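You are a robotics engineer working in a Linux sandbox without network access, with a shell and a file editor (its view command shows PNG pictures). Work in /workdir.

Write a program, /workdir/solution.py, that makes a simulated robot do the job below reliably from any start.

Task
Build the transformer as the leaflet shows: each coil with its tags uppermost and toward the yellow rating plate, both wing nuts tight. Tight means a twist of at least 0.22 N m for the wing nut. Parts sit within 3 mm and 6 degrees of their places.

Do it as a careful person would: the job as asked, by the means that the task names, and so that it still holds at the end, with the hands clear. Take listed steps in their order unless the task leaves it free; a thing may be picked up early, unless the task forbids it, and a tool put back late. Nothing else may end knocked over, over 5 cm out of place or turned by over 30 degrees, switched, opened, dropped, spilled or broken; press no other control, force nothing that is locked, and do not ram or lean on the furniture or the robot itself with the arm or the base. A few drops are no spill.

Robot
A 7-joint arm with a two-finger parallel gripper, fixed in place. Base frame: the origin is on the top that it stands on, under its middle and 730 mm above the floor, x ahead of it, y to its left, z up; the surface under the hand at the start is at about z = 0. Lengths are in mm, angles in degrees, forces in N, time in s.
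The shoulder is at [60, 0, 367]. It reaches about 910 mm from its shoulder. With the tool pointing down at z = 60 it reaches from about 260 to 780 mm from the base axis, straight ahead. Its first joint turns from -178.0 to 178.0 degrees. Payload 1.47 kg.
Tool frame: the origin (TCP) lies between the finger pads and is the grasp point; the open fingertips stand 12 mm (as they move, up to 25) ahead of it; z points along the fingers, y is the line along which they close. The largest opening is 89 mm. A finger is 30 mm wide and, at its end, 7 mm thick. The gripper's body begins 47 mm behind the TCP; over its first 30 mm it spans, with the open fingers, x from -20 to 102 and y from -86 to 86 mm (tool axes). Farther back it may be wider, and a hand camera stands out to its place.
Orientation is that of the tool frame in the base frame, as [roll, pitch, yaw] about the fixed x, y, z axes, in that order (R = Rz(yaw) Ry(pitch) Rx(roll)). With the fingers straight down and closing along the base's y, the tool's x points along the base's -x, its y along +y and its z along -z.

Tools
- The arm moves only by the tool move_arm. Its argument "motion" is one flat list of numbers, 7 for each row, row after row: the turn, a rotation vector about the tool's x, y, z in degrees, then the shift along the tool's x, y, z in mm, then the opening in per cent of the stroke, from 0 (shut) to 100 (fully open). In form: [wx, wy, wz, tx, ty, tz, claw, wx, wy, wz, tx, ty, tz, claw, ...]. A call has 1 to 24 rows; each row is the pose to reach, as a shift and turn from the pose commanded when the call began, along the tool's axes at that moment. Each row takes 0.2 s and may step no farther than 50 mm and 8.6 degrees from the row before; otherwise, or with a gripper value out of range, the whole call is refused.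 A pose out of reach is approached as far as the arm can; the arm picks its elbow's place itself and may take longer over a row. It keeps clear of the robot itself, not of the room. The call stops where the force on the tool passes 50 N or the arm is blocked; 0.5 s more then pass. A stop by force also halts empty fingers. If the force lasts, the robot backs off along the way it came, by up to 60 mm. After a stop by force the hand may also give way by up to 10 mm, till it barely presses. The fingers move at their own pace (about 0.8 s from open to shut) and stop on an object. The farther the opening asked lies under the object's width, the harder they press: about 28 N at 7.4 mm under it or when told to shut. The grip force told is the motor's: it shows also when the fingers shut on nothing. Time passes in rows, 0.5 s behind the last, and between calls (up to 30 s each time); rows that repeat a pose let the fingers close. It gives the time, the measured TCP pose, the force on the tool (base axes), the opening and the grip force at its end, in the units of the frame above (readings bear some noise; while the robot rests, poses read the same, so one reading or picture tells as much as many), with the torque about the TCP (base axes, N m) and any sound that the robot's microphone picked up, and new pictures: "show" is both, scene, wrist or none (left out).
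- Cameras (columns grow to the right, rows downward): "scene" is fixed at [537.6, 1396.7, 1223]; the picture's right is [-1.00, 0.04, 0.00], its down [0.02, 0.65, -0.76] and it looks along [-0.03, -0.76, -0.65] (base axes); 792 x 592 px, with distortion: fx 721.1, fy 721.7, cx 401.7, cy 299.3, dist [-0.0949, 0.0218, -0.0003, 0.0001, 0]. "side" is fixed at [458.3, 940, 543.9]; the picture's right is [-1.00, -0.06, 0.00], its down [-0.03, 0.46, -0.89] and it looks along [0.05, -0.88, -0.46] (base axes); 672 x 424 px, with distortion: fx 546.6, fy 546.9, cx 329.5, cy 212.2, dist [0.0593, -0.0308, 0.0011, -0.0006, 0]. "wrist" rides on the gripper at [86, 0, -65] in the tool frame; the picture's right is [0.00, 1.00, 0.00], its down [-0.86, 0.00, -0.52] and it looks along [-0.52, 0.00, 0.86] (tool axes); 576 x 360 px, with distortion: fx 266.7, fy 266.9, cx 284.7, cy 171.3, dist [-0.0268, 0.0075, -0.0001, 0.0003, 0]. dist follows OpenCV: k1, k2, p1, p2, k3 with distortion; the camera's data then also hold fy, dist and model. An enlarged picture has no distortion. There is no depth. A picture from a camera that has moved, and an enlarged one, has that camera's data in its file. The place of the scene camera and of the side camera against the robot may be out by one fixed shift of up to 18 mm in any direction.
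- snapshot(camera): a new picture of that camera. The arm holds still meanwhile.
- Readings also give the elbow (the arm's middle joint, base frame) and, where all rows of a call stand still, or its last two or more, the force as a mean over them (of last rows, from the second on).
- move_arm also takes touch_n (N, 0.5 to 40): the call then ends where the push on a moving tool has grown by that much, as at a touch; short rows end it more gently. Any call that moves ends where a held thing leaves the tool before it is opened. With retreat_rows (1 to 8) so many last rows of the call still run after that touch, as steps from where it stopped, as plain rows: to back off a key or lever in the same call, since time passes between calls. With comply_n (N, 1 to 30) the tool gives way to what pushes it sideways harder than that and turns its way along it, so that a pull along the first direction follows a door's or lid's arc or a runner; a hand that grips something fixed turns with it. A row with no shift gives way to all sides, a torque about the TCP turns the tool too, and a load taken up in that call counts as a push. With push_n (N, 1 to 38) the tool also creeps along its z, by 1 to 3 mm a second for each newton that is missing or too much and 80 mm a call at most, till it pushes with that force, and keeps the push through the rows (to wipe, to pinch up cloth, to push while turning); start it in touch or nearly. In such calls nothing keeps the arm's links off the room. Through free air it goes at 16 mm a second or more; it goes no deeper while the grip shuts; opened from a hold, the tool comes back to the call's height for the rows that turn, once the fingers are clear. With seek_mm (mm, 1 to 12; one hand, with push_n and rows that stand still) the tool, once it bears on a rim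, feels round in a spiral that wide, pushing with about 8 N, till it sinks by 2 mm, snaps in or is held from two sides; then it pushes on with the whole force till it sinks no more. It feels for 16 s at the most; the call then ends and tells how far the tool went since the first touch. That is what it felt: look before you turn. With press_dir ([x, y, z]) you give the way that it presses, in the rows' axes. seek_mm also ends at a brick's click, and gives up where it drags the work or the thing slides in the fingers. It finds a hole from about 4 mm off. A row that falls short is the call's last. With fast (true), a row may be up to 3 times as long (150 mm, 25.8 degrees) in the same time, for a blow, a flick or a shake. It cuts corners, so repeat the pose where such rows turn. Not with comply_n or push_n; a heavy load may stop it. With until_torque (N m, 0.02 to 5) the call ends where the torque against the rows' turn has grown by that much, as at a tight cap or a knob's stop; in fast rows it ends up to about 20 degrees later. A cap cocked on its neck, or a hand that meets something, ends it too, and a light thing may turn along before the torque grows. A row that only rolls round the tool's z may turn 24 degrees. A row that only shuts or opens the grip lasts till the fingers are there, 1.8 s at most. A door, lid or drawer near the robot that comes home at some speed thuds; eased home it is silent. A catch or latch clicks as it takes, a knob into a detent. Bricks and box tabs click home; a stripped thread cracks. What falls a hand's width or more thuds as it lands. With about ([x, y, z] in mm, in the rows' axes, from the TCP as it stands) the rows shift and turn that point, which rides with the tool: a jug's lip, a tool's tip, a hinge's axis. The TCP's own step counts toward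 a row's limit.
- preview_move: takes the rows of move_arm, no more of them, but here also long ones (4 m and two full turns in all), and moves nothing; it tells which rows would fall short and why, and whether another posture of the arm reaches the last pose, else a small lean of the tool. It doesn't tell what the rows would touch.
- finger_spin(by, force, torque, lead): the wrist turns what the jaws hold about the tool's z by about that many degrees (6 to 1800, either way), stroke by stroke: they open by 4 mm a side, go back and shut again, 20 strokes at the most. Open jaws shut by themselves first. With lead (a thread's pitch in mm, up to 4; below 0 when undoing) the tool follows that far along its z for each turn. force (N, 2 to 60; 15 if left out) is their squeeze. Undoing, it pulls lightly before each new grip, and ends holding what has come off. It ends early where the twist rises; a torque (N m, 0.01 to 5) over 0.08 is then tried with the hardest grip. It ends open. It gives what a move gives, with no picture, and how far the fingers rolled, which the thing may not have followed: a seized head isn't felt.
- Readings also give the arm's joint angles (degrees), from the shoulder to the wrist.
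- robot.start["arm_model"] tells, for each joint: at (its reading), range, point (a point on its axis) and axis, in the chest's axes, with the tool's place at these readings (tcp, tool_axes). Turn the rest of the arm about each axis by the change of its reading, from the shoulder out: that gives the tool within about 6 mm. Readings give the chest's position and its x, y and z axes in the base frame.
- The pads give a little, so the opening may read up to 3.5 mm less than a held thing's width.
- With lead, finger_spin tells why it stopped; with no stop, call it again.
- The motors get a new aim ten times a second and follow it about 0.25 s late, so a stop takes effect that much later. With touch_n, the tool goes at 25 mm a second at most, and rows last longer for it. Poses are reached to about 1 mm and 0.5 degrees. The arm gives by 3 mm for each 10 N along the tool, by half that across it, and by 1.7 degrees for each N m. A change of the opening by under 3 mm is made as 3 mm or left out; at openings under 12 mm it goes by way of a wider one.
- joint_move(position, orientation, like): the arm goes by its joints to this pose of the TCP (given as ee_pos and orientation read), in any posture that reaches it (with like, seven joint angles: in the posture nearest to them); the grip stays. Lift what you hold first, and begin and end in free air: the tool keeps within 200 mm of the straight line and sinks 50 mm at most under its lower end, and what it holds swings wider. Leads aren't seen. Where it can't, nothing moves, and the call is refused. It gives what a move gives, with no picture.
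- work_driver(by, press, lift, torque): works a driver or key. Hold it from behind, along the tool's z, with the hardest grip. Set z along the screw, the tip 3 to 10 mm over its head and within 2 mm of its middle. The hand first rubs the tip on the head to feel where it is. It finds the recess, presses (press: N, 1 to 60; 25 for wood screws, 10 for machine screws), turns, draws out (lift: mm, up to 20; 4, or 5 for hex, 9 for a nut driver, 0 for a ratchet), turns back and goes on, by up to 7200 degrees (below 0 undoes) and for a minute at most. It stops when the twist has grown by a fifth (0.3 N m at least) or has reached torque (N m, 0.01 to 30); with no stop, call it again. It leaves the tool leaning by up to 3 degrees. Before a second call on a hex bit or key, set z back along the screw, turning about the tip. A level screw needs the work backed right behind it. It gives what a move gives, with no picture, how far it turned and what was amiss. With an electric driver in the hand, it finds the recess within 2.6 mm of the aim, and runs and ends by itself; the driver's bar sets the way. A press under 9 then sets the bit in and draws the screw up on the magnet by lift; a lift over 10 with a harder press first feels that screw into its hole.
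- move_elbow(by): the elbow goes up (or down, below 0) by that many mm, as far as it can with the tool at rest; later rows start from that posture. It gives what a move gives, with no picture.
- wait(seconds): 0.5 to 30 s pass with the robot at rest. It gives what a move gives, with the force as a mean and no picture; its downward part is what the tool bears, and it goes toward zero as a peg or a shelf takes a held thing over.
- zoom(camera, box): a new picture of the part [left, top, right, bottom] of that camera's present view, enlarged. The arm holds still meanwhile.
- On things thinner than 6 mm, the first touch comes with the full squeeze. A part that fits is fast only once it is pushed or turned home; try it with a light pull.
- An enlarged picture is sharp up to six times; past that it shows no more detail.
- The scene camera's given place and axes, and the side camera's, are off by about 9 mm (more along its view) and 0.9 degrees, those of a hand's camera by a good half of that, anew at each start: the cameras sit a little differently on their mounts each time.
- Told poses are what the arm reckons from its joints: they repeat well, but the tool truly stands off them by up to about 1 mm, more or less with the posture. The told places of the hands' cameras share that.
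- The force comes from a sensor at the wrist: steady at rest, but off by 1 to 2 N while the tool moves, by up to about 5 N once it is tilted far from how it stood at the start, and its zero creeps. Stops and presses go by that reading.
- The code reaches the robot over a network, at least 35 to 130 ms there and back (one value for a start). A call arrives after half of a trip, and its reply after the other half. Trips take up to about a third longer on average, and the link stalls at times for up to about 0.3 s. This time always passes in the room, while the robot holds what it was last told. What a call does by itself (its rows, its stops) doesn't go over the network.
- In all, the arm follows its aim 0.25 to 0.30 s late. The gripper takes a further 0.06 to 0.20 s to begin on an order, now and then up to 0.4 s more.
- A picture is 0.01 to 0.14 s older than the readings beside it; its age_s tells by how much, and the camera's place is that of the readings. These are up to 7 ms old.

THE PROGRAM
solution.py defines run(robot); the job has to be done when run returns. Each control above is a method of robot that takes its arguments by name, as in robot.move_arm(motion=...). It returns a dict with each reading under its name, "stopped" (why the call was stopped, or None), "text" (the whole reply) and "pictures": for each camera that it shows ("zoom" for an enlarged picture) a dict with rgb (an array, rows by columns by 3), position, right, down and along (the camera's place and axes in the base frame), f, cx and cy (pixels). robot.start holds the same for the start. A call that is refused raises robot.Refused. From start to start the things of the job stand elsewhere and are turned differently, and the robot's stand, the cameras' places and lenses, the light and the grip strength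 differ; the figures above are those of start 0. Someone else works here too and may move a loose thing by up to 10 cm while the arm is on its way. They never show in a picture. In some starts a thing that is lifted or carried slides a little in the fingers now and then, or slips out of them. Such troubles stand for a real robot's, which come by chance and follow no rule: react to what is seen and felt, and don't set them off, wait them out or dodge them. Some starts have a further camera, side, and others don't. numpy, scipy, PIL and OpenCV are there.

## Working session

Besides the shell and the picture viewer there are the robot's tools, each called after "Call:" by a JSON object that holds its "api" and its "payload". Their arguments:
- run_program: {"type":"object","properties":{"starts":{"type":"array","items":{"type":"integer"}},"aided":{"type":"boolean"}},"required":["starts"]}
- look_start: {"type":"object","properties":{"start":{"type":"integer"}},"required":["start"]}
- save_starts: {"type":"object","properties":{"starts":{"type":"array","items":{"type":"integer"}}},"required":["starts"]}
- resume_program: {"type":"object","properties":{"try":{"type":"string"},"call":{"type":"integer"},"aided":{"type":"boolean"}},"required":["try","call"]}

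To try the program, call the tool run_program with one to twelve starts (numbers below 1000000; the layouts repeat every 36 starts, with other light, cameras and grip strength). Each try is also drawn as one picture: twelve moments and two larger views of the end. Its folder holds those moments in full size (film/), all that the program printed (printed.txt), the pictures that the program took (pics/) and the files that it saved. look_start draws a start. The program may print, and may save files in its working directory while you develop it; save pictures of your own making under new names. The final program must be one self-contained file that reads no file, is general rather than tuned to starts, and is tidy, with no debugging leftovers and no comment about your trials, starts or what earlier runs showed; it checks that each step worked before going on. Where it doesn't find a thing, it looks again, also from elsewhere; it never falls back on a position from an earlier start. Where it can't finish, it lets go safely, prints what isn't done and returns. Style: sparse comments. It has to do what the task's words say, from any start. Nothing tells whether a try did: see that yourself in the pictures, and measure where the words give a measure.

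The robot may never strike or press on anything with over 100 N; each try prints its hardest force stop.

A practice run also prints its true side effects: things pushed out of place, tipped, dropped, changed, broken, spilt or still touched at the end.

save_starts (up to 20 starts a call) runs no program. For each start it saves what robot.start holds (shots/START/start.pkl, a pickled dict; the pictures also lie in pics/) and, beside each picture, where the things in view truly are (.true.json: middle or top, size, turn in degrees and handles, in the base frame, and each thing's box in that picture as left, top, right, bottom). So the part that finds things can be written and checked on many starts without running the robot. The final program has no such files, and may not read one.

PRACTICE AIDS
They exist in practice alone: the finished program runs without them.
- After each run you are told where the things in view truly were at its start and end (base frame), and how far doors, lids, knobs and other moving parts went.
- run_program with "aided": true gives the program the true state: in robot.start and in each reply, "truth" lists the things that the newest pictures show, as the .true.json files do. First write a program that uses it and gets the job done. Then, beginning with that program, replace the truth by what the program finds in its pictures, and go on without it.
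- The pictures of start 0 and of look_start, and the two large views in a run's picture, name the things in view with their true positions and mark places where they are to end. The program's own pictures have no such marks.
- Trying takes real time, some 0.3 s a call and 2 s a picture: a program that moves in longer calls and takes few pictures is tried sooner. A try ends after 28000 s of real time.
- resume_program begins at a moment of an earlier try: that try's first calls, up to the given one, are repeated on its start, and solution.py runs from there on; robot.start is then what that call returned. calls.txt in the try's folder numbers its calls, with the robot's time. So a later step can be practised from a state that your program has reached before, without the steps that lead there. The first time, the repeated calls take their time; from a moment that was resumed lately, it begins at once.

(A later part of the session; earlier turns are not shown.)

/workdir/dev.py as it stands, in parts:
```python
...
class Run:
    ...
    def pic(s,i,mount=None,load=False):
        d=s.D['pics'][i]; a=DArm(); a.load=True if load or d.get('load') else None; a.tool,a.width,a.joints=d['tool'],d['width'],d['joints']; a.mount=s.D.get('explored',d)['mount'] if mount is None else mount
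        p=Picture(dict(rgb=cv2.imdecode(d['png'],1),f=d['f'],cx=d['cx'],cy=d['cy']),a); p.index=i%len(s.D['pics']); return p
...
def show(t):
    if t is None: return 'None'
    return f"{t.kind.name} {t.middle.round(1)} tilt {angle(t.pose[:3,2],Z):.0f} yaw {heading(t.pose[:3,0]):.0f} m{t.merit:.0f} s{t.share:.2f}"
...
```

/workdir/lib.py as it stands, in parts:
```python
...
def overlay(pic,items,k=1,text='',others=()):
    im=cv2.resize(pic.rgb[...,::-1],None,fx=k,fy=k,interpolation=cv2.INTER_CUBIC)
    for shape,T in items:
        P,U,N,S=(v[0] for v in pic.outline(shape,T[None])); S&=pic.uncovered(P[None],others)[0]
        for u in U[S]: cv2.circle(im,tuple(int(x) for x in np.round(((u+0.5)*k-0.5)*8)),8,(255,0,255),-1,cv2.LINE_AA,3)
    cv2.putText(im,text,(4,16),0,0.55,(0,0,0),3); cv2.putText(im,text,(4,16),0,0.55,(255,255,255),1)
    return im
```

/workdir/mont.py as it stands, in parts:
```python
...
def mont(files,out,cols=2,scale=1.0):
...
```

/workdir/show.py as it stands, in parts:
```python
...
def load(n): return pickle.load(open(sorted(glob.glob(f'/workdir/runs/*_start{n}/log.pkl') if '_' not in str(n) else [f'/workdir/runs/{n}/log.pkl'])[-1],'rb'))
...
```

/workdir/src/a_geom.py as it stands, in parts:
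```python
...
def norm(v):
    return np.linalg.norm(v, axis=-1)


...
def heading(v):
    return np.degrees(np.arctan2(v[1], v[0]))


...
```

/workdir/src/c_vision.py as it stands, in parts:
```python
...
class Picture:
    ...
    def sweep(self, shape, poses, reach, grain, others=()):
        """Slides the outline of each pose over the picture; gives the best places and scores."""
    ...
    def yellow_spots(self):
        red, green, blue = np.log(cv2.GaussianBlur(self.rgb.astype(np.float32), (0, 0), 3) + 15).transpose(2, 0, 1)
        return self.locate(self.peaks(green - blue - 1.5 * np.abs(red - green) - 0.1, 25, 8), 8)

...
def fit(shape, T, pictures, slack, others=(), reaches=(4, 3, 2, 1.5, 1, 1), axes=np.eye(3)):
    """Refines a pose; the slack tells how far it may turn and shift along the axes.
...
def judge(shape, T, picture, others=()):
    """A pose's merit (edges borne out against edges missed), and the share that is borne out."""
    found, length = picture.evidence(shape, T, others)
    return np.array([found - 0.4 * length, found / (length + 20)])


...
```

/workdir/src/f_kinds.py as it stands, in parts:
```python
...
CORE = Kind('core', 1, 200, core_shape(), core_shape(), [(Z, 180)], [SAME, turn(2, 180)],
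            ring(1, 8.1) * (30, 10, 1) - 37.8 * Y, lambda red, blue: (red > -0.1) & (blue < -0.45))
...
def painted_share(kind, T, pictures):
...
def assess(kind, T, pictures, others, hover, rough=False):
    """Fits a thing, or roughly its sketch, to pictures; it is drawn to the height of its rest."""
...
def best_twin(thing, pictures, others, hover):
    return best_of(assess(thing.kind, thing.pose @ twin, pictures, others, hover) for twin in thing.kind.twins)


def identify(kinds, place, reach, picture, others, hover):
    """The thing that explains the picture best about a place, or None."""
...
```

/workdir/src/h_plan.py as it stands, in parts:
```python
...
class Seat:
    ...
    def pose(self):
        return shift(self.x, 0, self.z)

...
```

```bash
cd /workdir && cat src/i_job.py; cat dev_tail.py; cat dev.py
```

```text
# ---------------------------------------------------------------- the job

TIGHT = 0.32
WINGS_FREE = 49
BY_THE_WINGS = shift(z=11 + fingertip(3.4)) @ turn(0, 180)


def roll_rows(degrees, step, lead=0):
    """Rows that turn about the tool's axis and follow a thread with this lead."""
    n = int(np.ceil(abs(degrees) / step))
    return np.outer(np.arange(1, n + 1) / n, (0, 0, degrees, 0, 0, lead * degrees / 360))


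class Job:
    def __init__(self, robot):
        self.arm = Arm(robot)
        self.bench = Bench(self.arm)
        self.kind = self.pinch = None
        self.last_place = self.arm.tool[:3, 3]

    @property
    def held(self):
        return self.arm.load.pose

    def holding(self):
        if self.arm.lost():
            self.arm.load, self.last_place = None, self.arm.tool[:3, 3]
        return self.arm.load is not None

    def check_grip(self):
        if not self.holding():
            raise Trouble('the part slipped out')

    def lowest(self):
        """The height of the lowest point of the fingers and of what they hold."""
        bodies = [(finger_shape(round(self.arm.width)), self.arm.tool), *self.arm.carried()]
        return min(apply(T, shape.vertices)[:, 2].min() for shape, T in bodies)

    def on_core(self, point):
        return (np.abs(apply(inverse(self.bench.core), point)[:2]) < (75, 40)).all()

    def rise(self, height=LIFT):
        if height > 0:
            self.arm.glide(shift(z=height) @ self.arm.tool, 12)

    def lower(self, goal, touch=6, step=5):
        """Goes down to a pose unless something is in the way; gives how far it fell short."""
        self.arm.glide(goal, step, touch_n=touch)
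        return self.arm.tool[2, 3] - goal[2, 3]

    def enter(self, grip):
        """Brings the fingers down about a thing; tells whether nothing was in their way."""
        if grip.slant and not self.arm.glide(grip.raised(STEEP), 5, touch_n=6):
            return False
        return self.lower(grip.tool) < 3

    def leave(self, grip):
        here = replace(grip, tool=self.arm.tool)
        for height in (STEEP, LIFT) if grip.slant else (LIFT,):
            self.arm.glide(here.raised(height), 12)

    def choose(self, seat):
        """The next thing to handle for a seat, and how to plan that; it may be one in the way."""
        bench = self.bench
        bench.search(seat.kind)
        wanted = [thing for thing in bench.things if thing.kind is seat.kind]
        if not wanted:
            raise GiveUp(f'no {seat.kind.name} was found')
        beside = [thing for thing in bench.things if thing not in wanted
                  and any(norm(thing.middle - other.middle) < 110 for other in wanted)]
        ways = ((wanted, functools.partial(best_move, seat=seat)), (beside, best_grip))
        for slack, (things, plan) in itertools.product((0, 1), ways):
            grips = {thing: grip for thing in things if (grip := plan(bench, thing, slack))}
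            if grips:
                thing = min(grips, key=lambda thing: grips[thing].cost + min(
                    norm(thing.middle - other.middle) for other in wanted))
                return thing, grips[thing], plan
        bench.things = [thing for thing in bench.things if thing not in wanted]
        self.last_place = wanted[0].middle
        raise Trouble(f'no way to take the {seat.kind.name}')

    def approach(self, thing, grip, plan):
        """Comes over a thing and looks again, till thing and grip agree."""
        arm, bench = self.arm, self.bench
        for _ in range(4):
            self.last_place = thing.middle
            opening = grip.opening or 40
            if arm.opening > opening + 2:
                arm.jaws(opening)
            if not bench.go(grip.raised(LIFT), [grip.tool]):
                bench.things.remove(thing)
                bench.failed.append(grip.tool)
                raise Trouble('no way to the part')
            if arm.opening < opening - 2:
                arm.jaws(opening)
            seen = bench.inspect(thing)
            if seen is not None:
                bench.review(0, seen.middle, 130)
            if seen not in bench.things or seen.kind is not thing.kind:
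                raise Trouble('the part is not where it was')
            moved, thing = seen.middle - thing.middle, seen
            if grip.push is not None and norm(moved) < 4:
                grip = replace(grip, tool=shift(*moved[:2]) @ grip.tool)
            else:
                grip = plan(bench, thing, 0) or plan(bench, thing, 2)
            if grip is None:
                raise Trouble('no room for the fingers')
            distance, turned = gap(arm.tool, grip.raised(LIFT))
            if distance < 15 and turned < 18 and nearest(grip.tool, arm.joints) is not None:
                if abs(grip.opening - arm.opening) > 2:
                    arm.jaws(grip.opening)
                arm.glide(grip.raised(LIFT))
                return thing, grip
        raise Trouble('the part looks different each time')

    def push(self, thing, grip):
        arm = self.arm
        self.bench.failed.append(grip.tool)
        if self.enter(grip):
            start = arm.tool
            arm.glide(shift(*grip.push) @ start, 4, touch_n=8)
            way = (arm.tool - start)[:3, 3]
            thing.pose, thing.pictures = shift(*way - 5 * unit(way)) @ thing.pose, []
            arm.glide(shift(*-4 * unit(way)) @ arm.tool)
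        self.leave(grip)
        arm.jaws(40)
        self.last_place = thing.middle
        self.bench.trace(thing)

    def take(self, thing, grip):
        arm, bench, kind = self.arm, self.bench, thing.kind
        if not self.enter(grip):
            self.leave(grip)
            bench.failed.append(grip.tool)
            bench.review(6, thing.middle, 130)
            raise Trouble('something is in the way of the fingers')
        views, others = [*thing.pictures[-1:], bench.zoom(*thing.body)], bench.bodies(thing)
        seen, thing.pictures = assess(kind, thing.pose, views, others, bench.hover), []
        off = apply(seen.pose, grip.pinch.centre) - apply(thing.pose, grip.pinch.centre)
        if norm(off) > 4 or judge(*seen.body, views[-1], others)[1] < 0.4:
            self.leave(grip)
            raise Trouble('the part has moved')
        for _ in range(3):
            miss = (grip.tool[:3, 3] + off - arm.tool[:3, 3]) * (1, 1, 0)
            if abs(miss @ arm.tool[:3, 0]) < (0.4 if grip.pinch is WINGS else 2) and norm(miss) < 2 - grip.grazing:
                break
            arm.glide(shift(*0.7 * miss) @ arm.tool)
        if grip.grazing:
            rest = arm.force
            self.lower(shift(z=-5.5) @ arm.tool, 4, 0.8)
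            arm.rows([self.give(rest) - np.r_[0, 0, 0, Z]] * 2)
        held = grip.pinch.held(arm.tool, squared(seen))
        arm.jaws(0)
        if not -4.5 < arm.width - grip.pinch.width < 5 or arm.width < 2:
            arm.jaws(grip.opening)
            self.leave(grip)
            bench.failed.append(grip.tool)
            bench.trace(thing)
            raise Trouble('the fingers did not close on the part')
        bench.things.remove(thing)
        self.kind, self.pinch, arm.load = kind, grip.pinch, Load(kind.shape, held, grip.pinch.width)
        self.leave(grip)
        if self.on_core(thing.middle):
            self.rise(OVER_CORE - self.lowest())
        self.measure_hold()

    def measure_hold(self):
        """Finds how the part lies between the fingers now."""
        arm, shape = self.arm, self.kind.shape
        self.check_grip()
        picture, centre = self.bench.zoom(shape, arm.tool @ self.held), apply(self.held, self.pinch.centre)
        if self.pinch is WINGS:
            T, share = in_hand(PINCHED_NUT, self.held, centre, 0.6, picture)
            share += 0.15
        else:
            T, share = in_hand(shape, self.held, centre, 4 if self.pinch.flat else 8, picture)
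        if share > 0.45:
            arm.load.pose = T
        return share > 0.45

    def carry(self, tool, also):
        if not self.bench.go(tool, [also]):
            self.arm.jaws(0)
            self.check_grip()
            raise Trouble('no way with the part')

    def let_go(self):
        self.arm.jaws(self.pinch.width + 7)
        self.arm.load, self.last_place = None, self.arm.tool[:3, 3]

    def set_down(self):
        """Stands the held thing on the open bench."""
        arm, bench, kind = self.arm, self.bench, self.kind
        for _ in range(3):
            held, place = self.held, free_place(bench, kind, self.held, self.pinch.width)
            if place is None:
                break
            self.carry(shift(z=LIFT) @ place @ inverse(held), place @ inverse(held))
            self.measure_hold()
            distance, turned = gap(held, self.held)
            if distance > 2.5 or turned > 5:
                continue
            goal = place @ inverse(self.held)
            if self.lower(shift(z=7) @ goal) < 3:
                self.lower(shift(z=-2) @ goal, 2.5, 0.7)
            T = arm.tool @ self.held
            self.let_go()
            self.rise()
            self.last_place = T[:3, 3]
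            bench.things.append(Thing(kind, T))
            bench.trace(bench.things[-1])
            return
        raise Trouble('no place to put the part down')

    def aim(self, seat, part, height):
        """The tool's pose with the held part at this height over its place."""
        return self.bench.core @ shift(z=height - seat.z) @ part @ inverse(self.held)

    def put_on(self, seat):
        """Threads the held part on the core; tells whether its hold allows that."""
        arm, bench = self.arm, self.bench
        seen = True
        for attempt in range(7):
            if not seen or attempt == 3:
                bench.refind_core()
            self.check_grip()
            way = placement(bench, bench.space(), seat, self.held, self.pinch.width)
            if way is None:
                return False
            held, (_, part, slide) = self.held, way
            if max(gap(arm.tool, self.aim(seat, part, OVER_CORE))) > 20:
                self.carry(self.aim(seat, part, OVER_CORE), self.aim(seat, part, seat.z + slide))
            if not self.measure_hold():
                raise Trouble('the part is not seen between the fingers')
            seen, over = bench.follow_core(), self.aim(seat, part, OVER_CORE)
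            if seen and max(gap(held, self.held)) < 2 and max(gap(arm.tool, over)) < 20:
                arm.glide(over)
                if self.thread(seat, part, slide) or not self.holding():
                    return True
                self.rise(over[2, 3] - arm.tool[2, 3])
        return False

    def thread(self, seat, part, slide):
        """Comes down to the rim, measures again and goes on; tells whether the part went on."""
        if seat.rim < STUD_TOP and self.lower(self.aim(seat, part, seat.rim + 4)) > 3:
            return False
        self.measure_hold()
        self.bench.follow_core()
        self.settle(self.aim(seat, part, seat.rim + 3))
        return self.start_nut() if seat.kind is NUT else self.slide_on(seat, slide)

    def settle(self, goal):
        """Comes to a pose as closely as the joints allow."""
        arm = self.arm
        for share in (1, 0.6, 0.6):
            miss = goal[:3, 3] - arm.tool[:3, 3]
            if norm(miss[:2]) > 0.5 or norm(miss) > 2 or gap(arm.tool, goal)[1] > 0.7:
                arm.glide(shift(*(share - 1) * miss) @ goal)

    def feel_down(self, height, rest, step):
        """Brings the tool down to a height, and yields to the side that a chamfer pushes it to."""
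        arm = self.arm
        for _ in range(5):
            if self.lower(shift(z=height - arm.tool[2, 3]) @ arm.tool, 6, step) < 1.5:
                return True
            before = arm.tool[2, 3]
            arm.glide(shift(z=-2) @ arm.tool, 0.7)
            push = arm.force - rest
            if before - arm.tool[2, 3] < 1.2:
                if norm(push[:2]) < 0.12 * push[2]:
                    break
                arm.glide(shift(*0.6 * unit(push * (1, 1, 0)) + 1.5 * Z) @ arm.tool)
        return False

    def slide_on(self, seat, slide):
        """Brings the held part down the leg or the studs; tells whether it went."""
        arm = self.arm
        rest = arm.force
        below = arm.tool[2, 3] - apply(arm.tool @ self.held, seat.kind.shape.vertices)[:, 2].min()
        if not self.feel_down(below + seat.rim - 6, rest, 1):
            return False
        down = self.feel_down(below + seat.z + slide + 1, rest, 4)
        return down or arm.tool[2, 3] - below < seat.z + 3.5

    def start_nut(self):
        """Sets the nut on the stud and turns it; tells whether it then holds against a light pull."""
        arm = self.arm
        rest = arm.force
        self.lower(shift(z=-7) @ arm.tool, 3, 0.5)
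        arm.rows([STILL] * 3, push_n=5)
        arm.rows(roll_rows(min(140 - arm.joints[6], 270), 15), push_n=5, until_torque=0.2)
        for pull in (3.3, 1.4, 1.4, 1.4):
            arm.rows(np.outer((0.3, 0.6, 1, 1, 1), (0, 0, 0, 0, 0, -pull)))
            if (arm.force - rest)[2] < -2.5:
                arm.rows([self.give(rest)] * 3)
                return True
        return False

    def give(self, rest):
        """The row that gives way to the force on the tool."""
        return np.r_[0, 0, 0, self.arm.tool[:3, :3].T @ (self.arm.force - rest) * (0.08, 0.12, 0.28)]

    def grips_wings(self):
        return 2 < self.arm.width < 8

    def snug(self, slack):
        """Turns the nut on in small steps; tells whether its twist has got to TIGHT."""
        arm = self.arm
        for step in range(20):
            arm.rows(roll_rows(3.5, 2, 1))
            twist = arm.moment[2] - slack
            if twist > TIGHT:
                return True
            if step > 3 and twist < 0.05 or arm.joints[6] > 165:
                break
        return False

    def run_down(self, aside=STILL):
        """Turns the nut by half turns till it is tight; tells whether it got so."""
        arm = self.arm
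        for _ in range(18):
            back = roll_rows(-180, 22.5) if arm.joints[6] > 20 else []
            arm.jaws(WINGS_FREE, np.array([STILL, *back]) + aside)
            rest, slack = arm.force, arm.moment[2]
            stopped = arm.jaws(0, roll_rows(min(95 - arm.joints[6], 180), 15, 1), until_torque=0.1)
            if not self.grips_wings():
                break
            if stopped and self.snug(slack):
                return True
            aside = self.give(rest)
        return False

    def wrist_turn(self, tool):
        """How far the last joint would be from where it has most room to tighten."""
        posture = self.bench.space().posture(tool, self.arm.joints)
        return np.inf if posture is None else abs(posture[6] + 20)

    def retighten(self, nut):
        """Takes a nut on its stud by the wings; tells whether it is tight or could be made so."""
        arm, bench = self.arm, self.bench
        grips = sorted((nut @ turn(2, yaw) @ inverse(BY_THE_WINGS) for yaw in (0, 180)),
                       key=lambda grip: self.wrist_turn(bench.core @ grip))
        for grip in grips:
            if bench.go(shift(z=25) @ bench.core @ grip, [bench.core @ grip]):
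                break
        else:
            bench.look_at(bench.core[:3, 3])
            return False
        arm.jaws(WINGS_FREE)
        if not bench.follow_core():
            bench.refind_core()
            return False
        tight = False
        arm.glide(shift(z=25) @ bench.core @ grip)
        if self.lower(bench.core @ grip) < 3:
            self.settle(bench.core @ grip)
            slack = arm.moment[2]
            arm.jaws(0)
            tight = self.grips_wings() and (self.snug(slack) or self.run_down())
            arm.jaws(WINGS_FREE)
        self.rise(OVER_CORE + 20 - self.lowest())
        return tight

    def advance(self, seat):
        """Handles one thing for a seat; tells whether that has filled the seat."""
        thing, grip = self.approach(*self.choose(seat))
        if grip.push is not None:
            self.push(thing, grip)
            return False
        self.take(thing, grip)
        if thing.kind is not seat.kind or not self.put_on(seat):
            self.set_down()
            return False
        if seat.kind is NUT and self.holding():
            aside, self.arm.load = np.r_[0, 0, 0, (self.held - BY_THE_WINGS)[:3, 3]], None
            self.run_down(aside)
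        self.let_go()
        self.rise(OVER_CORE + 20 - self.lowest())
        if not self.bench.seated(seat):
            raise Trouble('the part is not seen on its seat')
        return True

    def recover(self, seat):
        """Frees the hand and looks for what was lost; tells whether that fell on its seat."""
        if self.holding():
            self.set_down()
            return False
        if self.on_core(self.last_place):
            self.rise(OVER_CORE + 20 - self.lowest())
        self.arm.jaws(FULL_WIDTH)
        if self.on_core(self.last_place) and self.bench.examine(seat):
            return True
        self.bench.look_about(self.last_place)
        return False

    def install(self, seat):
        troubled = False
        for _ in range(18):
            try:
                if troubled and self.recover(seat) or self.advance(seat):
                    return
                troubled = False
            except Trouble:
                troubled = True
        raise GiveUp(f'the {seat.kind.name} would not go on')

    def secure(self, seat):
        """Makes sure of a nut's twist, now that both bear on the strap."""
        bench = self.bench
        for _ in range(3):
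            del bench.built[seat]
            if not bench.examine(seat):
                self.install(seat)
            if self.retighten(bench.built[seat]):
                return
        raise GiveUp('a wing nut is not tight')

    def withdraw(self):
        """Puts down what is held, and takes the open hand away."""
        arm = self.arm
        if self.holding():
            try:
                self.set_down()
            except Trouble:
                self.lower(shift(z=-self.lowest()) @ arm.tool, 4)
                self.let_go()
        self.rise(OVER_CORE + 80 - self.lowest())
        arm.jaws(FULL_WIDTH)


def run(robot):
    job = Job(robot)
    try:
        job.arm.unwind()
        job.bench.explore()
        for seat in SEATS:
            job.install(seat)
        for seat in SEATS[-2:]:
            job.secure(seat)
    except (GiveUp, Trouble, robot.Refused) as reason:
        left = [seat.kind.name for seat in SEATS if seat not in job.bench.built]
        print(f'Not finished: {reason}.', f'Not put on: {", ".join(left)}.' if left else '')
    job.withdraw()


# ======================= development logging
import pickle, time, traceback
np.set_printoptions(precision=1, suppress=True, linewidth=170)
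DEV = dict(calls=[], events=[], truth={}, pics=[])
_file = open('debug.txt', 'w')
def say(*a):
    print(f"[{len(DEV['calls'])} {DEV.get('t',0):.0f}s]", *a, file=_file, flush=True)
T0 = [0]
class _Robot:
    def __init__(s, r): s.r = r; s.start = r.start; s.Refused = r.Refused
    def __getattr__(s, name):
        f = getattr(s.r, name)
        def call(**k):
            try: rep = f(**k)
            except s.Refused as e:
                say('REFUSED', name, str(e)[:200], np.array(k.get('like', ())), [c[2]['joint angles'] for c in DEV['calls'] if 'joint angles' in c[2]][-1:]); raise
            if rep.get('time_s', 0) > T0[0] + 2200: raise SystemError('dev time limit')
            DEV['t'] = rep.get('time_s', DEV.get('t', 0))
            DEV['calls'].append((name, k, {a: b for a, b in rep.items() if a != 'pictures'}))
            if rep.get('stopped') or 'sound' in rep or 'heard' in rep.get('text', ''): say('  stop:', name, str(rep.get('stopped'))[:70], rep.get('sound', ''), np.array(rep.get('force', ())))
            return rep
        return call
LAST = [None]
_pinit = Picture.__init__
def _init(self, data, arm):
    _pinit(self, data, arm); self.index = len(DEV['pics']); LAST[0] = self
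    DEV['pics'].append(dict(call=len(DEV['calls']), tool=arm.tool, width=arm.width, joints=arm.joints, mount=arm.mount, load=arm.load is not None, f=data['f'], cx=data['cx'], cy=data['cy'],
                            png=cv2.imencode('.png', data['rgb'])[1]))
Picture.__init__ = _init
def show(t):
    if t is None: return 'None'
    up = t.pose[2, :3]
    return f"{t.kind.name} {t.middle} tilt {angle(t.pose[:3,2],Z):.0f} yaw {heading(t.pose[:3,0]):.0f} m{t.merit:.0f} s{t.share:.2f} p{[p.index for p in t.pictures]}"
def pack(t): return None if t is None else dict(kind=t.kind.name, pose=t.pose, merit=t.merit, share=t.share, pics=[p.index for p in t.pictures])
_add = Bench.add
def add(self, thing):
    r = _add(self, thing); say('add' if r else 'rej', show(thing)); DEV['events'].append(('add' if r else 'rej', pack(thing), len(DEV['pics']) - 1)); return r
Bench.add = add
def traced(cls, name, before=None, after=None):
    f = getattr(cls, name)
    def g(self, *a, **k):
        if before: say(name, before(self, *a, **k))
        try: r = f(self, *a, **k)
        except Trouble as e:
            if not hasattr(e, 'told'): say(name, 'TROUBLE', e); e.told = 1; DEV['events'].append(('state', state(getattr(self, 'bench', self)), len(DEV['calls']))); print('TROUBLE', name, e)
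            raise
        if after: say(name, '->', after(self, r, *a, **k))
        return r
    setattr(cls, name, g)
def state(b): return dict(core=b.core, room=b.room, leaflet=b.leaflet, boards=dict(b.boards), things=[pack(t) for t in b.things], built=[(k.kind.name, s) for k, s in b.built.items()], mount=b.arm.mount, joints=b.arm.joints)
def _explored(b, r):
    DEV['explored'] = state(b)
    print(f"explored t={DEV['t']:.0f} pics={len(DEV['pics'])} things={len(b.things)} boards={len(b.boards)} leaflet={b.leaflet is not None}")
    return '\n   '.join(['', *map(show, b.things)])
traced(Bench, 'spot_core', after=lambda b, r: show(r))
traced(Bench, 'find_core', after=lambda b, r: (b.core[:3, 3], heading(b.core[:3, 0]), (inverse(CAMERA) @ b.arm.mount)[:3, 3]))
traced(Bench, 'fixture', after=lambda b, r, s, P, p: (p.index, None if r is None else ((inverse(b.room) @ r)[:3, 3], heading((inverse(b.room) @ r)[:3, 0]), judge(s, r, p, [o for o in b.bodies() if o[0] is not s]))))
traced(Bench, 'look_at', after=lambda b, r, *a: (r, a))
traced(Bench, 'review', before=lambda b, *a, **k: len(DEV['pics']))
traced(Bench, 'explore', after=_explored)
def G(g): return None if g is None else f"cost {g.cost:.0f} {'push' if g.pinch is None else 'XYZ'[g.pinch.axis.argmax()]} lean {lean(g.tool):.0f} tcp {g.tool[:3,3]} open {g.opening} slant {g.slant} {'graze' if g.grazing else ''} {'' if g.push is None else g.push}"
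def H(j): return None if j.arm.load is None else f"held {j.held[:3,3]} rot {rotvec(j.held[:3,:3] @ np.round(j.held[:3,:3]).T) if abs(np.linalg.det(np.round(j.held[:3,:3]))-1)<.1 else j.held[2,:3]} w {j.arm.width}"
def _st(j, *a): DEV['events'].append(('state', state(j.bench), len(DEV['calls']))); return ''
traced(Job, 'install', before=lambda j, s: f"======== {s.kind.name} {s.x} {s.z}" + _st(j))
traced(Job, 'choose', after=lambda j, r, *s: f"{show(r[0])} {G(r[1])}")
traced(Job, 'approach', after=lambda j, r, *a: G(r[1]))
traced(Job, 'take', after=lambda j, r, *a: H(j))
_mh = Job.measure_hold
def mh(j):
    before = j.held if j.arm.load is not None else None
    r = _mh(j); p = LAST[0]
    DEV['events'].append(('held', dict(kind=j.kind.name, before=before, after=j.held), p.index))
    say('hold', r, H(j), 'moved', np.array(gap(before, j.held)), f's{judge(j.kind.shape, j.arm.tool @ j.held, p)[1]:.2f} p{p.index}'); return r
Job.measure_hold = mh
_fc = Bench.follow_core
def fc(b, *guess):
    before = b.core; r = _fc(b, *guess); p = LAST[0]; DEV['events'].append(('core', b.core, p.index))
    say('core', r, b.core[:3, 3], f"{heading(b.core[:3,0]):.1f} d {b.core[:3,3]-before[:3,3]} s{judge(CORE.shape, b.core, p, b.bodies(CORE.shape))[1]:.2f} p{p.index}"); return r
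Bench.follow_core = fc
traced(Job, 'lower', after=lambda j, r, *a: f"short {r:.1f} z {j.arm.tool[2,3]:.1f} F {j.arm.force}")
traced(Job, 'slide_on', before=lambda j, s, slide: f"slide {slide} lean {lean(j.arm.tool):.0f} off {(inverse(j.bench.core) @ j.arm.tool @ j.held)[:3,3] - (s.x,0,0)}", after=lambda j, r, *a: r)
traced(Job, 'start_nut', before=lambda j: f"off {(inverse(j.bench.core) @ j.arm.tool @ j.held)[:3,3]} J7 {j.arm.joints[6]}", after=lambda j, r: (r, j.arm.tool[:3, 3], j.arm.force))
traced(Job, 'feel_down', after=lambda j, r, h, rest, s: f'{r} z {j.arm.tool[2,3]-h:.1f} F {j.arm.force-rest}')
traced(Job, 'give', before=lambda j, rest: f"z {j.arm.tool[:3,3]} F {j.arm.force - rest} M {j.arm.moment[2]} J7 {j.arm.joints[6]} w {j.arm.width}")
traced(Job, 'snug', after=lambda j, r, slack: f"{r} slack {slack} J7 {j.arm.joints[6]} {[c[2]['moment'][2] for c in DEV['calls'][-12:] if 'moment' in c[2]]}")
traced(Job, 'run_down', after=lambda j, r, *a: (r, j.arm.tool[:3, 3]))
traced(Job, 'retighten', after=lambda j, r, *a: r)
traced(Job, 'push', after=lambda j, r, t, g: g.push)
traced(Bench, 'refind_core')
traced(Job, 'put_on', after=lambda j, r, s: r)
traced(Job, 'set_down', after=lambda j, r: j.last_place)
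traced(Bench, 'seated', after=lambda j, r, s: f"{r} {j.seen[0][:3,3]} {rotvec(j.seen[0][:3,:3])} m{j.seen[1][0]:.0f} s{j.seen[1][1]:.2f} p{LAST[0].index}")
traced(Bench, 'look_about', before=lambda b, near: ([k.name for k in b.missing()], near))
def TR(j): return [(t['tilt'], t['centre']) for t in [c for c in DEV['calls'] if c[0] != 'zoom'][-1][2].get('truth', []) if 'nut' in t['name'] and norm(np.array(t['centre']) - j.arm.tool[:3, 3]) < 70]
traced(Job, 'advance')
traced(Job, 'recover')
#MORE
_run = run
def run(robot):
    t0 = time.time(); T0[0] = robot.start['time_s']
    try: _run(_Robot(robot))
    except Exception:
        say(traceback.format_exc()); print(traceback.format_exc()[-200:])
    finally:
        print(f"t={DEV.get('t',0):.0f} real={time.time()-t0:.0f} cpu={time.process_time():.0f} calls={len(DEV['calls'])}")
        pickle.dump(DEV, open('dev.pkl', 'wb'))
from lib import *
import glob
KN={k.name:k for k in (*KINDS,CORE)}
class Run:
    def __init__(s,tag):
        s.dir=sorted(glob.glob(f'/workdir/runs/{tag}' if '_' in str(tag) else f'/workdir/runs/*_start{tag}'))[-1]
        s.D=pickle.load(open(s.dir+'/dev.pkl','rb')); s.cache={}
    def pic(s,i,mount=None,load=False):
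        d=s.D['pics'][i]; a=DArm(); a.load=True if load or d.get('load') else None; a.tool,a.width,a.joints=d['tool'],d['width'],d['joints']; a.mount=s.D.get('explored',d)['mount'] if mount is None else mount
        p=Picture(dict(rgb=cv2.imdecode(d['png'],1),f=d['f'],cx=d['cx'],cy=d['cy']),a); p.index=i%len(s.D['pics']); return p
    def thing(s,t): return Thing(KN[t['kind']],t['pose'],[s.pic(i) for i in t['pics']],t['merit'],t['share'])
    def bench(s,st=None,pictures=True):
        st=st or s.D['explored']; a=DArm(); a.mount=st['mount']; a.joints=st['joints']; b=Bench(a)
        b.core,b.room,b.leaflet,b.boards=st['core'],st['room'],st['leaflet'],dict(st['boards'])
        b.things=[s.thing(t) if pictures else Thing(KN[t['kind']],t['pose'],[],t['merit'],t['share']) for t in st['things']]; b.built={s_:T for s_,(k,T) in zip(SEATS,st['built'])}; return b
def show(t):
    if t is None: return 'None'
    return f"{t.kind.name} {t.middle.round(1)} tilt {angle(t.pose[:3,2],Z):.0f} yaw {heading(t.pose[:3,0]):.0f} m{t.merit:.0f} s{t.share:.2f}"
def crop(pic,thing,k=1,text=''):
    return overlay(pic,[thing.body],k,text)
def at(r,call=None,kind=None):
    """bench+arm as of a call number (1-based count of calls done)"""
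    D=r.D; call=call or len(D['calls'])
    st=[e for e in D['events'] if e[0]=='state' and e[2]<=call][-1][1]; b=r.bench(st,pictures=False)
    rep=[c[2] for c in D['calls'][:call] if 'ee_pos' in c[2]][-1]
    a=Arm.__new__(Arm); a.mount=st['mount']; a.opening=0; a.load=None; a.refused=[]; a.note(rep); b.arm=a
    if kind:
        h=[e for e in D['events'] if e[0]=='held' and D['pics'][e[2]]['call']<=call][-1]; a.load=Load(kind.shape,h[1]['after'],a.width)
        m=apply(a.tool@a.load.pose,kind.shape.middle); b.things=[t for t in b.things if t.kind is not kind or norm((t.middle-m)[:2])>30]
    return b,a

TN={'collar':'fibre collar','yoke':'laminated yoke','strap':'clamp strap','core':'transformer core'}
def truth_err(r,i,kind,T):
    """error of a pose against the truth logged with picture i: middle, tilt"""
    c=r.D['calls'][r.D['pics'][i]['call']-1][2].get('truth',[]); m=apply(T,kind.shape.middle)
    c=[t for t in c if t['name']==TN.get(kind.name,kind.name)]
    if not c: return np.full(3,np.nan),np.nan
    t=min(c,key=lambda t:norm(np.array(t['centre'])-m)); tl=angle(T[:3,2],Z)
    return m-t['centre'],min(abs(tl-t['tilt']),abs(180-tl-t['tilt']))
def G(g): return None if g is None else f"cost {g.cost:.0f} {'push' if g.pinch is None else 'XYZ'[g.pinch.axis.argmax()]} lean {lean(g.tool):.0f} tcp {g.tool[:3,3].round()} open {g.opening} slant {g.slant} {'graze' if g.grazing else ''} {'' if g.push is None else g.push.round()}"
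def at_seat(r,k,call=None):
    e=[e for e in r.D['events'] if e[0]=='state' and len(e[1]['built'])==k][0]
    _,a=at(r,call or e[2]); b=r.bench(e[1],pictures=False); b.arm=a; return b,a
```

```bash
cd /workdir && cp -r src src_bak_ctx7 && cat lib.py; cat /tmp/t28.py /tmp/t29.py /tmp/calls.py; cat sm.sh lg.sh; ls runs | tail -12; cat runs/027_start89/debug.txt | head -30
```

```text
import glob,pickle,sys,types,time
m=types.ModuleType('sol'); sys.modules['sol']=m
for f in sorted(glob.glob('/workdir/src/*.py')): exec(compile(open(f).read(),f,'exec'),m.__dict__)
globals().update({k:v for k,v in m.__dict__.items() if k[0]!='_'}); SOL=m
from mont import mont
from show import load
np.set_printoptions(precision=2,suppress=True,linewidth=180)
class DArm:
    def __init__(s): s.mount=CAMERA; s.load=None
def pics(log,arm=None):
    arm=arm or DArm(); out=[]
    for l in log:
        arm.tool,arm.width,arm.joints=l['tool'],l['width'],l['joints']; p=Picture(l['pic'],arm); p.tag=l['tag']; p.tool=l['tool']; out.append(p)
    return out,arm
def overlay(pic,items,k=1,text='',others=()):
    im=cv2.resize(pic.rgb[...,::-1],None,fx=k,fy=k,interpolation=cv2.INTER_CUBIC)
    for shape,T in items:
        P,U,N,S=(v[0] for v in pic.outline(shape,T[None])); S&=pic.uncovered(P[None],others)[0]
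        for u in U[S]: cv2.circle(im,tuple(int(x) for x in np.round(((u+0.5)*k-0.5)*8)),8,(255,0,255),-1,cv2.LINE_AA,3)
    cv2.putText(im,text,(4,16),0,0.55,(0,0,0),3); cv2.putText(im,text,(4,16),0,0.55,(255,255,255),1)
    return im
import sys; sys.path.insert(0,'/workdir')
from dev import *
def why(b,a,tool,also):
    sp=b.space(45); q=b.space().posture(tool,a.joints,also)
    print(' blocked',a.blocked(sp,tool,0),a.width,'goal',q,'from',a.joints,[a.fits(sp,a.joints,m) for m in (8,0,-2,-8,-15)], None if q is None else ([a.fits(sp,q,m) for m in (22,8,4,0,-2,-5,-8)],sp.admits(q,0)))
    if q is None: return
    t0=time.time(); print(' route',a.route(sp,q),time.time()-t0)
    ends=np.array([a.joints,q])
    for p in raised(q,sp):
        Q=np.linspace(p,q,int(norm(p-q)/1.8)+3); m=np.minimum(2*norm(Q-q)-5,8)
        print('  ',p.round(),forward(p)[0][:3,3].round(),a.is_free(sp,p,q,ends,(-5,-5),8),''.join('.' if a.fits(sp,x,k) else 'X' for x,k in zip(Q,m)))
r=Run('026_start53'); seat=SEATS[5]
for call in (211,216):
    b,a=at(r,call); 
    e=[e for e in r.D['events'] if e[0]=='add' and e[1]['kind']=='collar' and r.D['pics'][e[2]]['call']<=call][-1][1]
    t=Thing(COLLAR,e['pose']); b.things.append(t); a.width=62
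    g=best_grip(b,t,0,seat); print(show(t),G(g),g.tool[:3,0]); why(b,a,g.raised(LIFT),[g.tool])
r=Run('026_start64'); b,a=at_seat(r,11); t=b.things[0]; g=best_grip(b,t,0,SEATS[11]); print(show(t),G(g),g.tool[:3,0]); why(b,a,g.raised(LIFT),[g.tool])
r=Run('026_start102'); mont([r.pic(i).rgb[...,::-1] for i in (129,130,131,132)],'/workdir/v/a.png',2,1)
import sys; sys.path.insert(0,'/workdir')
from dev import *
exec(open('/tmp/t28.py').read().split("r=Run('026_start53')")[0])
def cyc(b,a,t,seat,n=3):
    for k in range(n):
        t0=time.time(); g=best_move(b,t,0,seat) or best_move(b,t,1,seat)
        if g is None: print(show(t),None,round(time.time()-t0,1)); return
        a.width=g.opening or 40; q=b.space().posture(g.raised(LIFT),a.joints,[g.tool],1); 
        ok=q is not None and not a.blocked(b.space(45),g.raised(LIFT),0) and a.route(b.space(45),q) is not None
        print(show(t),G(g),None if q is None else q.round(),'route',ok,round(time.time()-t0,1))
        if ok: return g
        b.failed.append(g.tool)
if __name__=='__main__':
  r=Run('026_start53'); seat=SEATS[5]
  for call in (203,211,216):
    b,a=at(r,call); 
    e=[e for e in r.D['events'] if e[0]=='add' and e[1]['kind']=='collar' and r.D['pics'][e[2]]['call']<=211][-1][1]
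    b.things=[t for t in b.things if t.kind is not COLLAR]; t=Thing(COLLAR,e['pose']); b.things.append(t); cyc(b,a,t,seat)
  r=Run('026_start64'); b,a=at_seat(r,11); t=b.things[0]; cyc(b,a,t,SEATS[11])
  for x in (142,133.5):
    t.pose=min([e[1]['pose'] for e in r.D['events'] if e[0]=='add' and e[1]['kind']=='wing nut'],key=lambda T:abs(apply(T,NUT.shape.middle)[0]-x)); cyc(b,a,t,SEATS[11])
  r=Run('026_start85'); b,a=at_seat(r,8); t=[t for t in b.things if t.kind is YOKE][0]
  for e in [e[1] for e in r.D['events'] if e[0]=='add' and e[1]['kind']=='yoke'][1:5]:
    t.pose=e['pose']; cyc(b,a,t,SEATS[8])
  r=Run('026_start64'); b,a=at_seat(r,11); t=b.things[0]
  t.pose=min([e[1]['pose'] for e in r.D['events'] if e[0]=='add' and e[1]['kind']=='wing nut'],key=lambda T:abs(apply(T,NUT.shape.middle)[0]-133.5))
  for k in range(5):
    g=cyc(b,a,t,SEATS[11])
    if g is None or g.push is None: break
    t.pose=shift(*g.push-5*unit(g.push))@t.pose
import pickle,sys
D=pickle.load(open(f'/workdir/runs/{sys.argv[1]}/dev.pkl','rb')); a,b=int(sys.argv[2]),int(sys.argv[3]); name=sys.argv[4] if len(sys.argv)>4 else 'nut'
import numpy as np
for i,c in enumerate(D['calls'][a-1:b],a):
    r=c[2]; m=c[1].get('motion',[]); p=r.get('ee_pos')
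    tr=[(t['centre'],t['yaw'],t['tilt'],t['foot_top_z']) for t in r.get('truth',[]) if name in t['name'] and (p is None or np.hypot(*(np.array(t['centre'])-p)[:2])<150)]
    print(i,c[0][:5],len(m)//7,round(m[-1]) if m else '',r.get('time_s'),p,r.get('width'),r.get('grasp_force'),r.get('force'),tr if c[0]!='zoom' else [k for k,q in enumerate(D['pics']) if q['call']==i])
#!/bin/sh
# summary: sm.sh RUN
grep -h 'TROUBLE\|seated -> False\|REFUSED\|snug\|Traceback\|Error\|start_nut -> (False\|slide_on -> False\|refind\|core False\|hold False\|crack\|thud' runs/$1/debug.txt | cut -c1-${2:-150}
tail -n 2 runs/$1/printed.txt | cut -c1-200
#!/bin/sh
# compact log: lg.sh run [from-pattern]
sed -n "/${2:-install ====}/,\$p" runs/$1/debug.txt | grep -v '^  \(File\|  \)' | grep -v 'review \|^$' | awk '!/ hold True/ || ($0 !~ /moved \[[01]\.[0-9 ] +[01]\./)' | grep -v ' give z\| core True\| take -> \| put_on -> True\| slide_on -> True\|lower -> short -\?0\.\| approach -> ' | cut -c1-${3:-190}
026_start57
026_start61
026_start64
026_start85
027_start121
027_start38
027_start41
027_start42
027_start45
027_start46
027_start47
027_start89
[5 7s] spot_core -> None
[7 9s] spot_core -> None
[9 12s] spot_core -> None
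[12 14s] spot_core -> None
[14 18s] spot_core -> None
[17 20s] spot_core -> None
[21 26s] spot_core -> None
[23 30s] spot_core -> None
[26 36s] spot_core -> None
[28 38s] spot_core -> None
```

```bash
cd /workdir && cat > /tmp/t30.py <<'E'
import sys; sys.path.insert(0,'/workdir')
from dev import *
r=Run('027_start89')
print(len(r.D['pics']))
ims=[r.pic(i).rgb for i in range(min(6,len(r.D['pics'])))]
mont(ims,'v/a.png',3,0.6)
for i in range(3):
    p=r.pic(i); print(p.rgb.shape, p.yellow_spots().round())
E
python /tmp/t30.py
```

```text
14
(358, 576, 3) [[ 354.   89.    8.]
 [ 382.  -31.    8.]
 [ 382.   12.    8.]
 [ 113.   73.    8.]
 [ 314.  107.    8.]
 [ 183.  365.    8.]
 [ 115.   18.    8.]
 [ 363. -117.    8.]]
(358, 576, 3) [[342. 120.   8.]
 [192. 353.   8.]
 [188. 368.   8.]
 [172. 383.   8.]
 [189. 381.   8.]
 [236. 395.   8.]
 [317. 394.   8.]
 [206. 362.   8.]]
(358, 576, 3) [[218. 244.   8.]
 [393.  14.   8.]
 [385. -36.   8.]
 [366.  74.   8.]
 [324. 104.   8.]
 [438. 287.   8.]
 [119.  80.   8.]
 [119. 136.   8.]]
```

View /workdir/v/a.png

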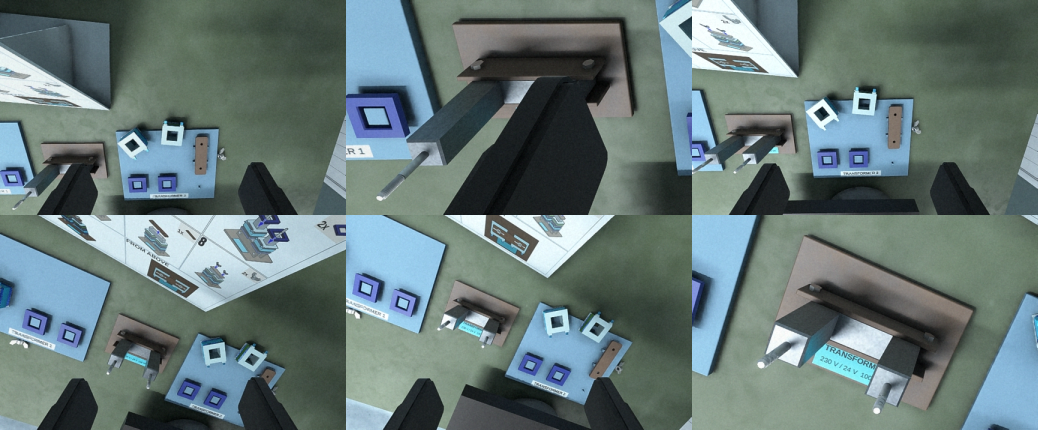

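```bash
cd /workdir && ls runs/027_start89 runs/027_start89/film | head -40; grep -n "^17\b\|s17\| 17 " tab.txt | head -5
```

```text
runs/027_start89:
calls.txt
debug.txt
dev.pkl
film
film.png
pics
printed.txt
solution.py

runs/027_start89/film:
00_0s.png
01_5s.png
02_5s.png
03_12s.png
04_18s.png
05_18s.png
06_24s.png
07_24s.png
08_30s.png
09_36s.png
10_36s.png
11_40s.png
122:   green coil [315.0, -258.0, 18.0] r=407 [50.0, 61.0, 24.0] 36.0 17 [-3.0, 40.0] 
206:== start 17 [368.6, 336.9, 264.2] ['scene', 'wrist', 'side'] 16
229:   yellow coil [526.0, -398.0, 24.0] r=659 [50.0, 61.0, 30.0] 178.0 17 [0.0, 48.0] 
```

```bash
cd /workdir && sed -n 206,226p tab.txt; cat > /tmp/t30.py <<'E'
import sys; sys.path.insert(0,'/workdir')
from dev import *
r=Run('027_start89')
for i in range(14):
    p=r.pic(i); print(i,round(p.focal), p.tool[:3,3].round())
    if p.focal<300:
        for spot in p.yellow_spots():
            t0=time.time(); seen=identify([CORE],spot*(1,1,0),20,p,(),on_bench)
            if seen or norm(spot[:2]-(300,115))<60: print('   ',spot.round(),show(seen),round(time.time()-t0,2))
    else:
        for dx in (0,10):
            seen=identify([CORE],np.array([322+dx,115,0]),10,p,(),on_bench); print('   zoom',show(seen), None if seen is None else (seen.pose[:3,3],painted_share(CORE,seen.pose,[p])))
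E
python /tmp/t30.py
```

```text
== start 17 [368.6, 336.9, 264.2] ['scene', 'wrist', 'side'] 16
   clamp strap [303.0, -82.0, 20.0] r=313 [112.0, 30.0, 5.0] 1.0 0 [17.0, 22.0] 
   coil board [285.0, 500.0, 10.0] r=575 [260.0, 220.0, 20.0] -90.0 0 [0.0, 20.0] 
   green coil [182.0, 628.0, 20.0] r=653 [50.0, 61.0, 24.0] 73.0 12 [0.0, 40.0] 
   green coil [374.0, -9.0, 21.0] r=374 [50.0, 61.0, 24.0] 84.0 0 [9.0, 33.0] 
   laminated yoke [296.0, 680.0, 12.0] r=741 [97.0, 25.0, 24.0] 35.0 0 [0.0, 24.0] 
   transformer core [280.0, 250.0, 70.0] r=375 [160.0, 110.0, 141.0] -90.0 0 [0.0, 141.0] 
   transformer leaflet [540.0, 343.0, 133.0] r=639 [420.0, 193.0, 265.0] -95.0 0 [0.0, 265.0] 
   wing nut [163.0, 526.0, 7.0] r=550 [38.0, 15.0, 21.0] -96.0 90 [-5.0, 20.0] 
   wing nut [297.0, -142.0, 7.0] r=329 [38.0, 15.0, 21.0] 16.0 117 [-5.0, 18.0] 
   yellow coil [279.0, 587.0, 24.0] r=649 [50.0, 61.0, 30.0] 88.0 0 [9.0, 39.0] 
   yellow coil [343.0, 83.0, 24.0] r=352 [50.0, 61.0, 30.0] -54.0 0 [9.0, 39.0] 
   yoke board [261.0, 2.0, 10.0] r=261 [260.0, 220.0, 20.0] -89.0 0 [0.0, 20.0] 
== start 18 [193.6, -368.4, 326.6] ['scene', 'wrist', 'side'] 15
   clamp strap [15.0, -325.0, 20.0] r=325 [112.0, 30.0, 5.0] -90.0 0 [17.0, 22.0] 
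   green coil [105.0, -340.0, 21.0] r=355 [50.0, 61.0, 24.0] 180.0 0 [9.0, 33.0] 
   green coil [709.0, -234.0, 21.0] r=746 [50.0, 61.0, 24.0] 149.0 0 [9.0, 33.0] 
   laminated yoke [674.0, -398.0, 21.0] r=782 [97.0, 25.0, 24.0] -102.0 10 [0.0, 41.0] 
   transformer core [350.0, -280.0, 70.0] r=448 [160.0, 110.0, 141.0] 180.0 0 [0.0, 141.0] 
   transformer leaflet [364.0, -561.0, 133.0] r=668 [420.0, 193.0, 265.0] 176.0 0 [0.0, 265.0] 
   wing nut [-60.0, -311.0, 8.0] r=316 [38.0, 15.0, 21.0] -142.0 90 [0.0, 15.0] 
0 259 [475.   0. 300.]
    [354.  89.   8.] None 0.3
    [314. 107.   8.] None 0.06
    [183. 365.   8.] core [258.  273.6  70. ] tilt 3 yaw -91 m99 s0.53 0.15
1 695 [475.   0. 300.]
   zoom None None
   zoom None None
2 259 [395.   0. 300.]
    [324. 104.   8.] None 0.07
3 259 [404. 231. 299.]
4 259 [338. 185. 300.]
    [221. 251.   8.] core [265.8 251.3  70. ] tilt 1 yaw -90 m220 s0.57 0.49
5 680 [338. 185. 300.]
   zoom None None
   zoom None None
6 259 [ 404. -231.  300.]
    [356. 117.   8.] None 0.22
7 259 [ 338. -185.  300.]
    [226. 296.   8.] core [271.6 278.5  70.1] tilt 1 yaw -90 m157 s0.57 0.27
8 550 [ 338. -185.  300.]
   zoom None None
   zoom None None
9 259 [216. 382. 300.]
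    [230. 234.   8.] core [272.1 242.6  70.1] tilt 1 yaw -90 m218 s0.57 0.56
    [344.  83.   8.] None 0.06
10 557 [216. 382. 300.]
   zoom None None
   zoom None None
11 259 [189. 307. 300.]
    [344.  88.   8.] None 0.07
    [317. 128.   8.] None 0.07
12 259 [ 215. -381.  299.]
    [355. 123.   8.] None 0.22
13 259 [ 189. -306.  300.]
    [355. 112.   8.] None 0.22
```

```bash
cd /workdir && cat > /tmp/t30.py <<'E'
import sys; sys.path.insert(0,'/workdir')
from dev import *
r=Run('027_start89'); ims=[]
for i,c in ((5,(266,251)),(8,(271,278)),(10,(272,243))):
    p=r.pic(i); print(i,round(p.focal), p.tool[:3,3].round())
    rests=list(CORE.poses(np.array([*c,0.])))
    poses,scores=p.sweep(CORE.sketch,np.concatenate(rests),CORE.shape.radius/2,1.2,())
    k=scores.argmax(); print(scores.max(),poses[k][:3,3],heading(poses[k][:3,0]))
    t=assess(CORE,poses[k],[p],(),on_bench,rough=True); print(show(t),t.pose[:3,3]); 
    t=best_twin(t,[p],(),on_bench); print(show(t),t.pose[:3,3],painted_share(CORE,t.pose,[p]),judge(*t.body,p))
    ims.append(overlay(p,[t.body]))
    T=fit(CORE.shape,t.pose,[p],(1,1,5,10,10,6),reaches=(4,3,3,2,1.5,1,1))[0]; print(T[:3,3],judge(CORE.shape,T,p))
    ims.append(overlay(p,[(CORE.shape,T)]))
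mont(ims,'v/a.png',2,1)
E
python /tmp/t30.py; python - <<'E'
import pickle,json
D=pickle.load(open('/workdir/runs/027_start89/dev.pkl','rb'))
print(open('/workdir/runs/027_start89/printed.txt').read()[:600])
E
ls runs/027_start89/pics | head -5
```

```text
5 680 [338. 185. 300.]
0.6255102040816327 [268.43 251.89   0.  ] 86.74698795180723
core [268.6 252.2  70.1] tilt 0 yaw 87 m34 s0.45 [268.48 252.03   0.11]
core [268.7 252.2  70.1] tilt 0 yaw -92 m82 s0.45 [268.51 251.86   0.11] 0.5833333333333334 [92.65  0.45]
[270.65 252.08   8.93] [245.99   0.54]
8 550 [ 338. -185.  300.]
0.6140268456375838 [253.12 290.24   0.  ] 106.26506024096385
core [252.8 290.2  70. ] tilt 0 yaw 107 m-15 s0.36 [252.89 290.05   0.04]
core [252.7 290.   70. ] tilt 0 yaw 107 m-15 s0.36 [252.85 289.63   0.03] 0.05555555555555555 [-42.85   0.36]
[253.23 287.62   1.49] [-43.09   0.36]
10 557 [216. 382. 300.]
0.6252027027027027 [272.92 242.2    0.  ] 88.9156626506024
core [272.5 242.3  70.1] tilt 1 yaw 89 m14 s0.42 [272.8  242.91   0.12]
core [272.4 242.4  70.1] tilt 1 yaw 89 m14 s0.42 [272.81 243.21   0.12] 0.05555555555555555 [39.75  0.42]
[271.76 248.12  15.95] [244.74   0.57]
Not finished: the core was not found. Not put on: collar, collar, yellow coil, yellow coil, collar, collar, green coil, green coil, yoke, strap, wing nut, wing nut.
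t=40 real=75 cpu=13 calls=29

000_scene.json
000_scene.png
000_side.json
000_side.png
000_wrist.json
```

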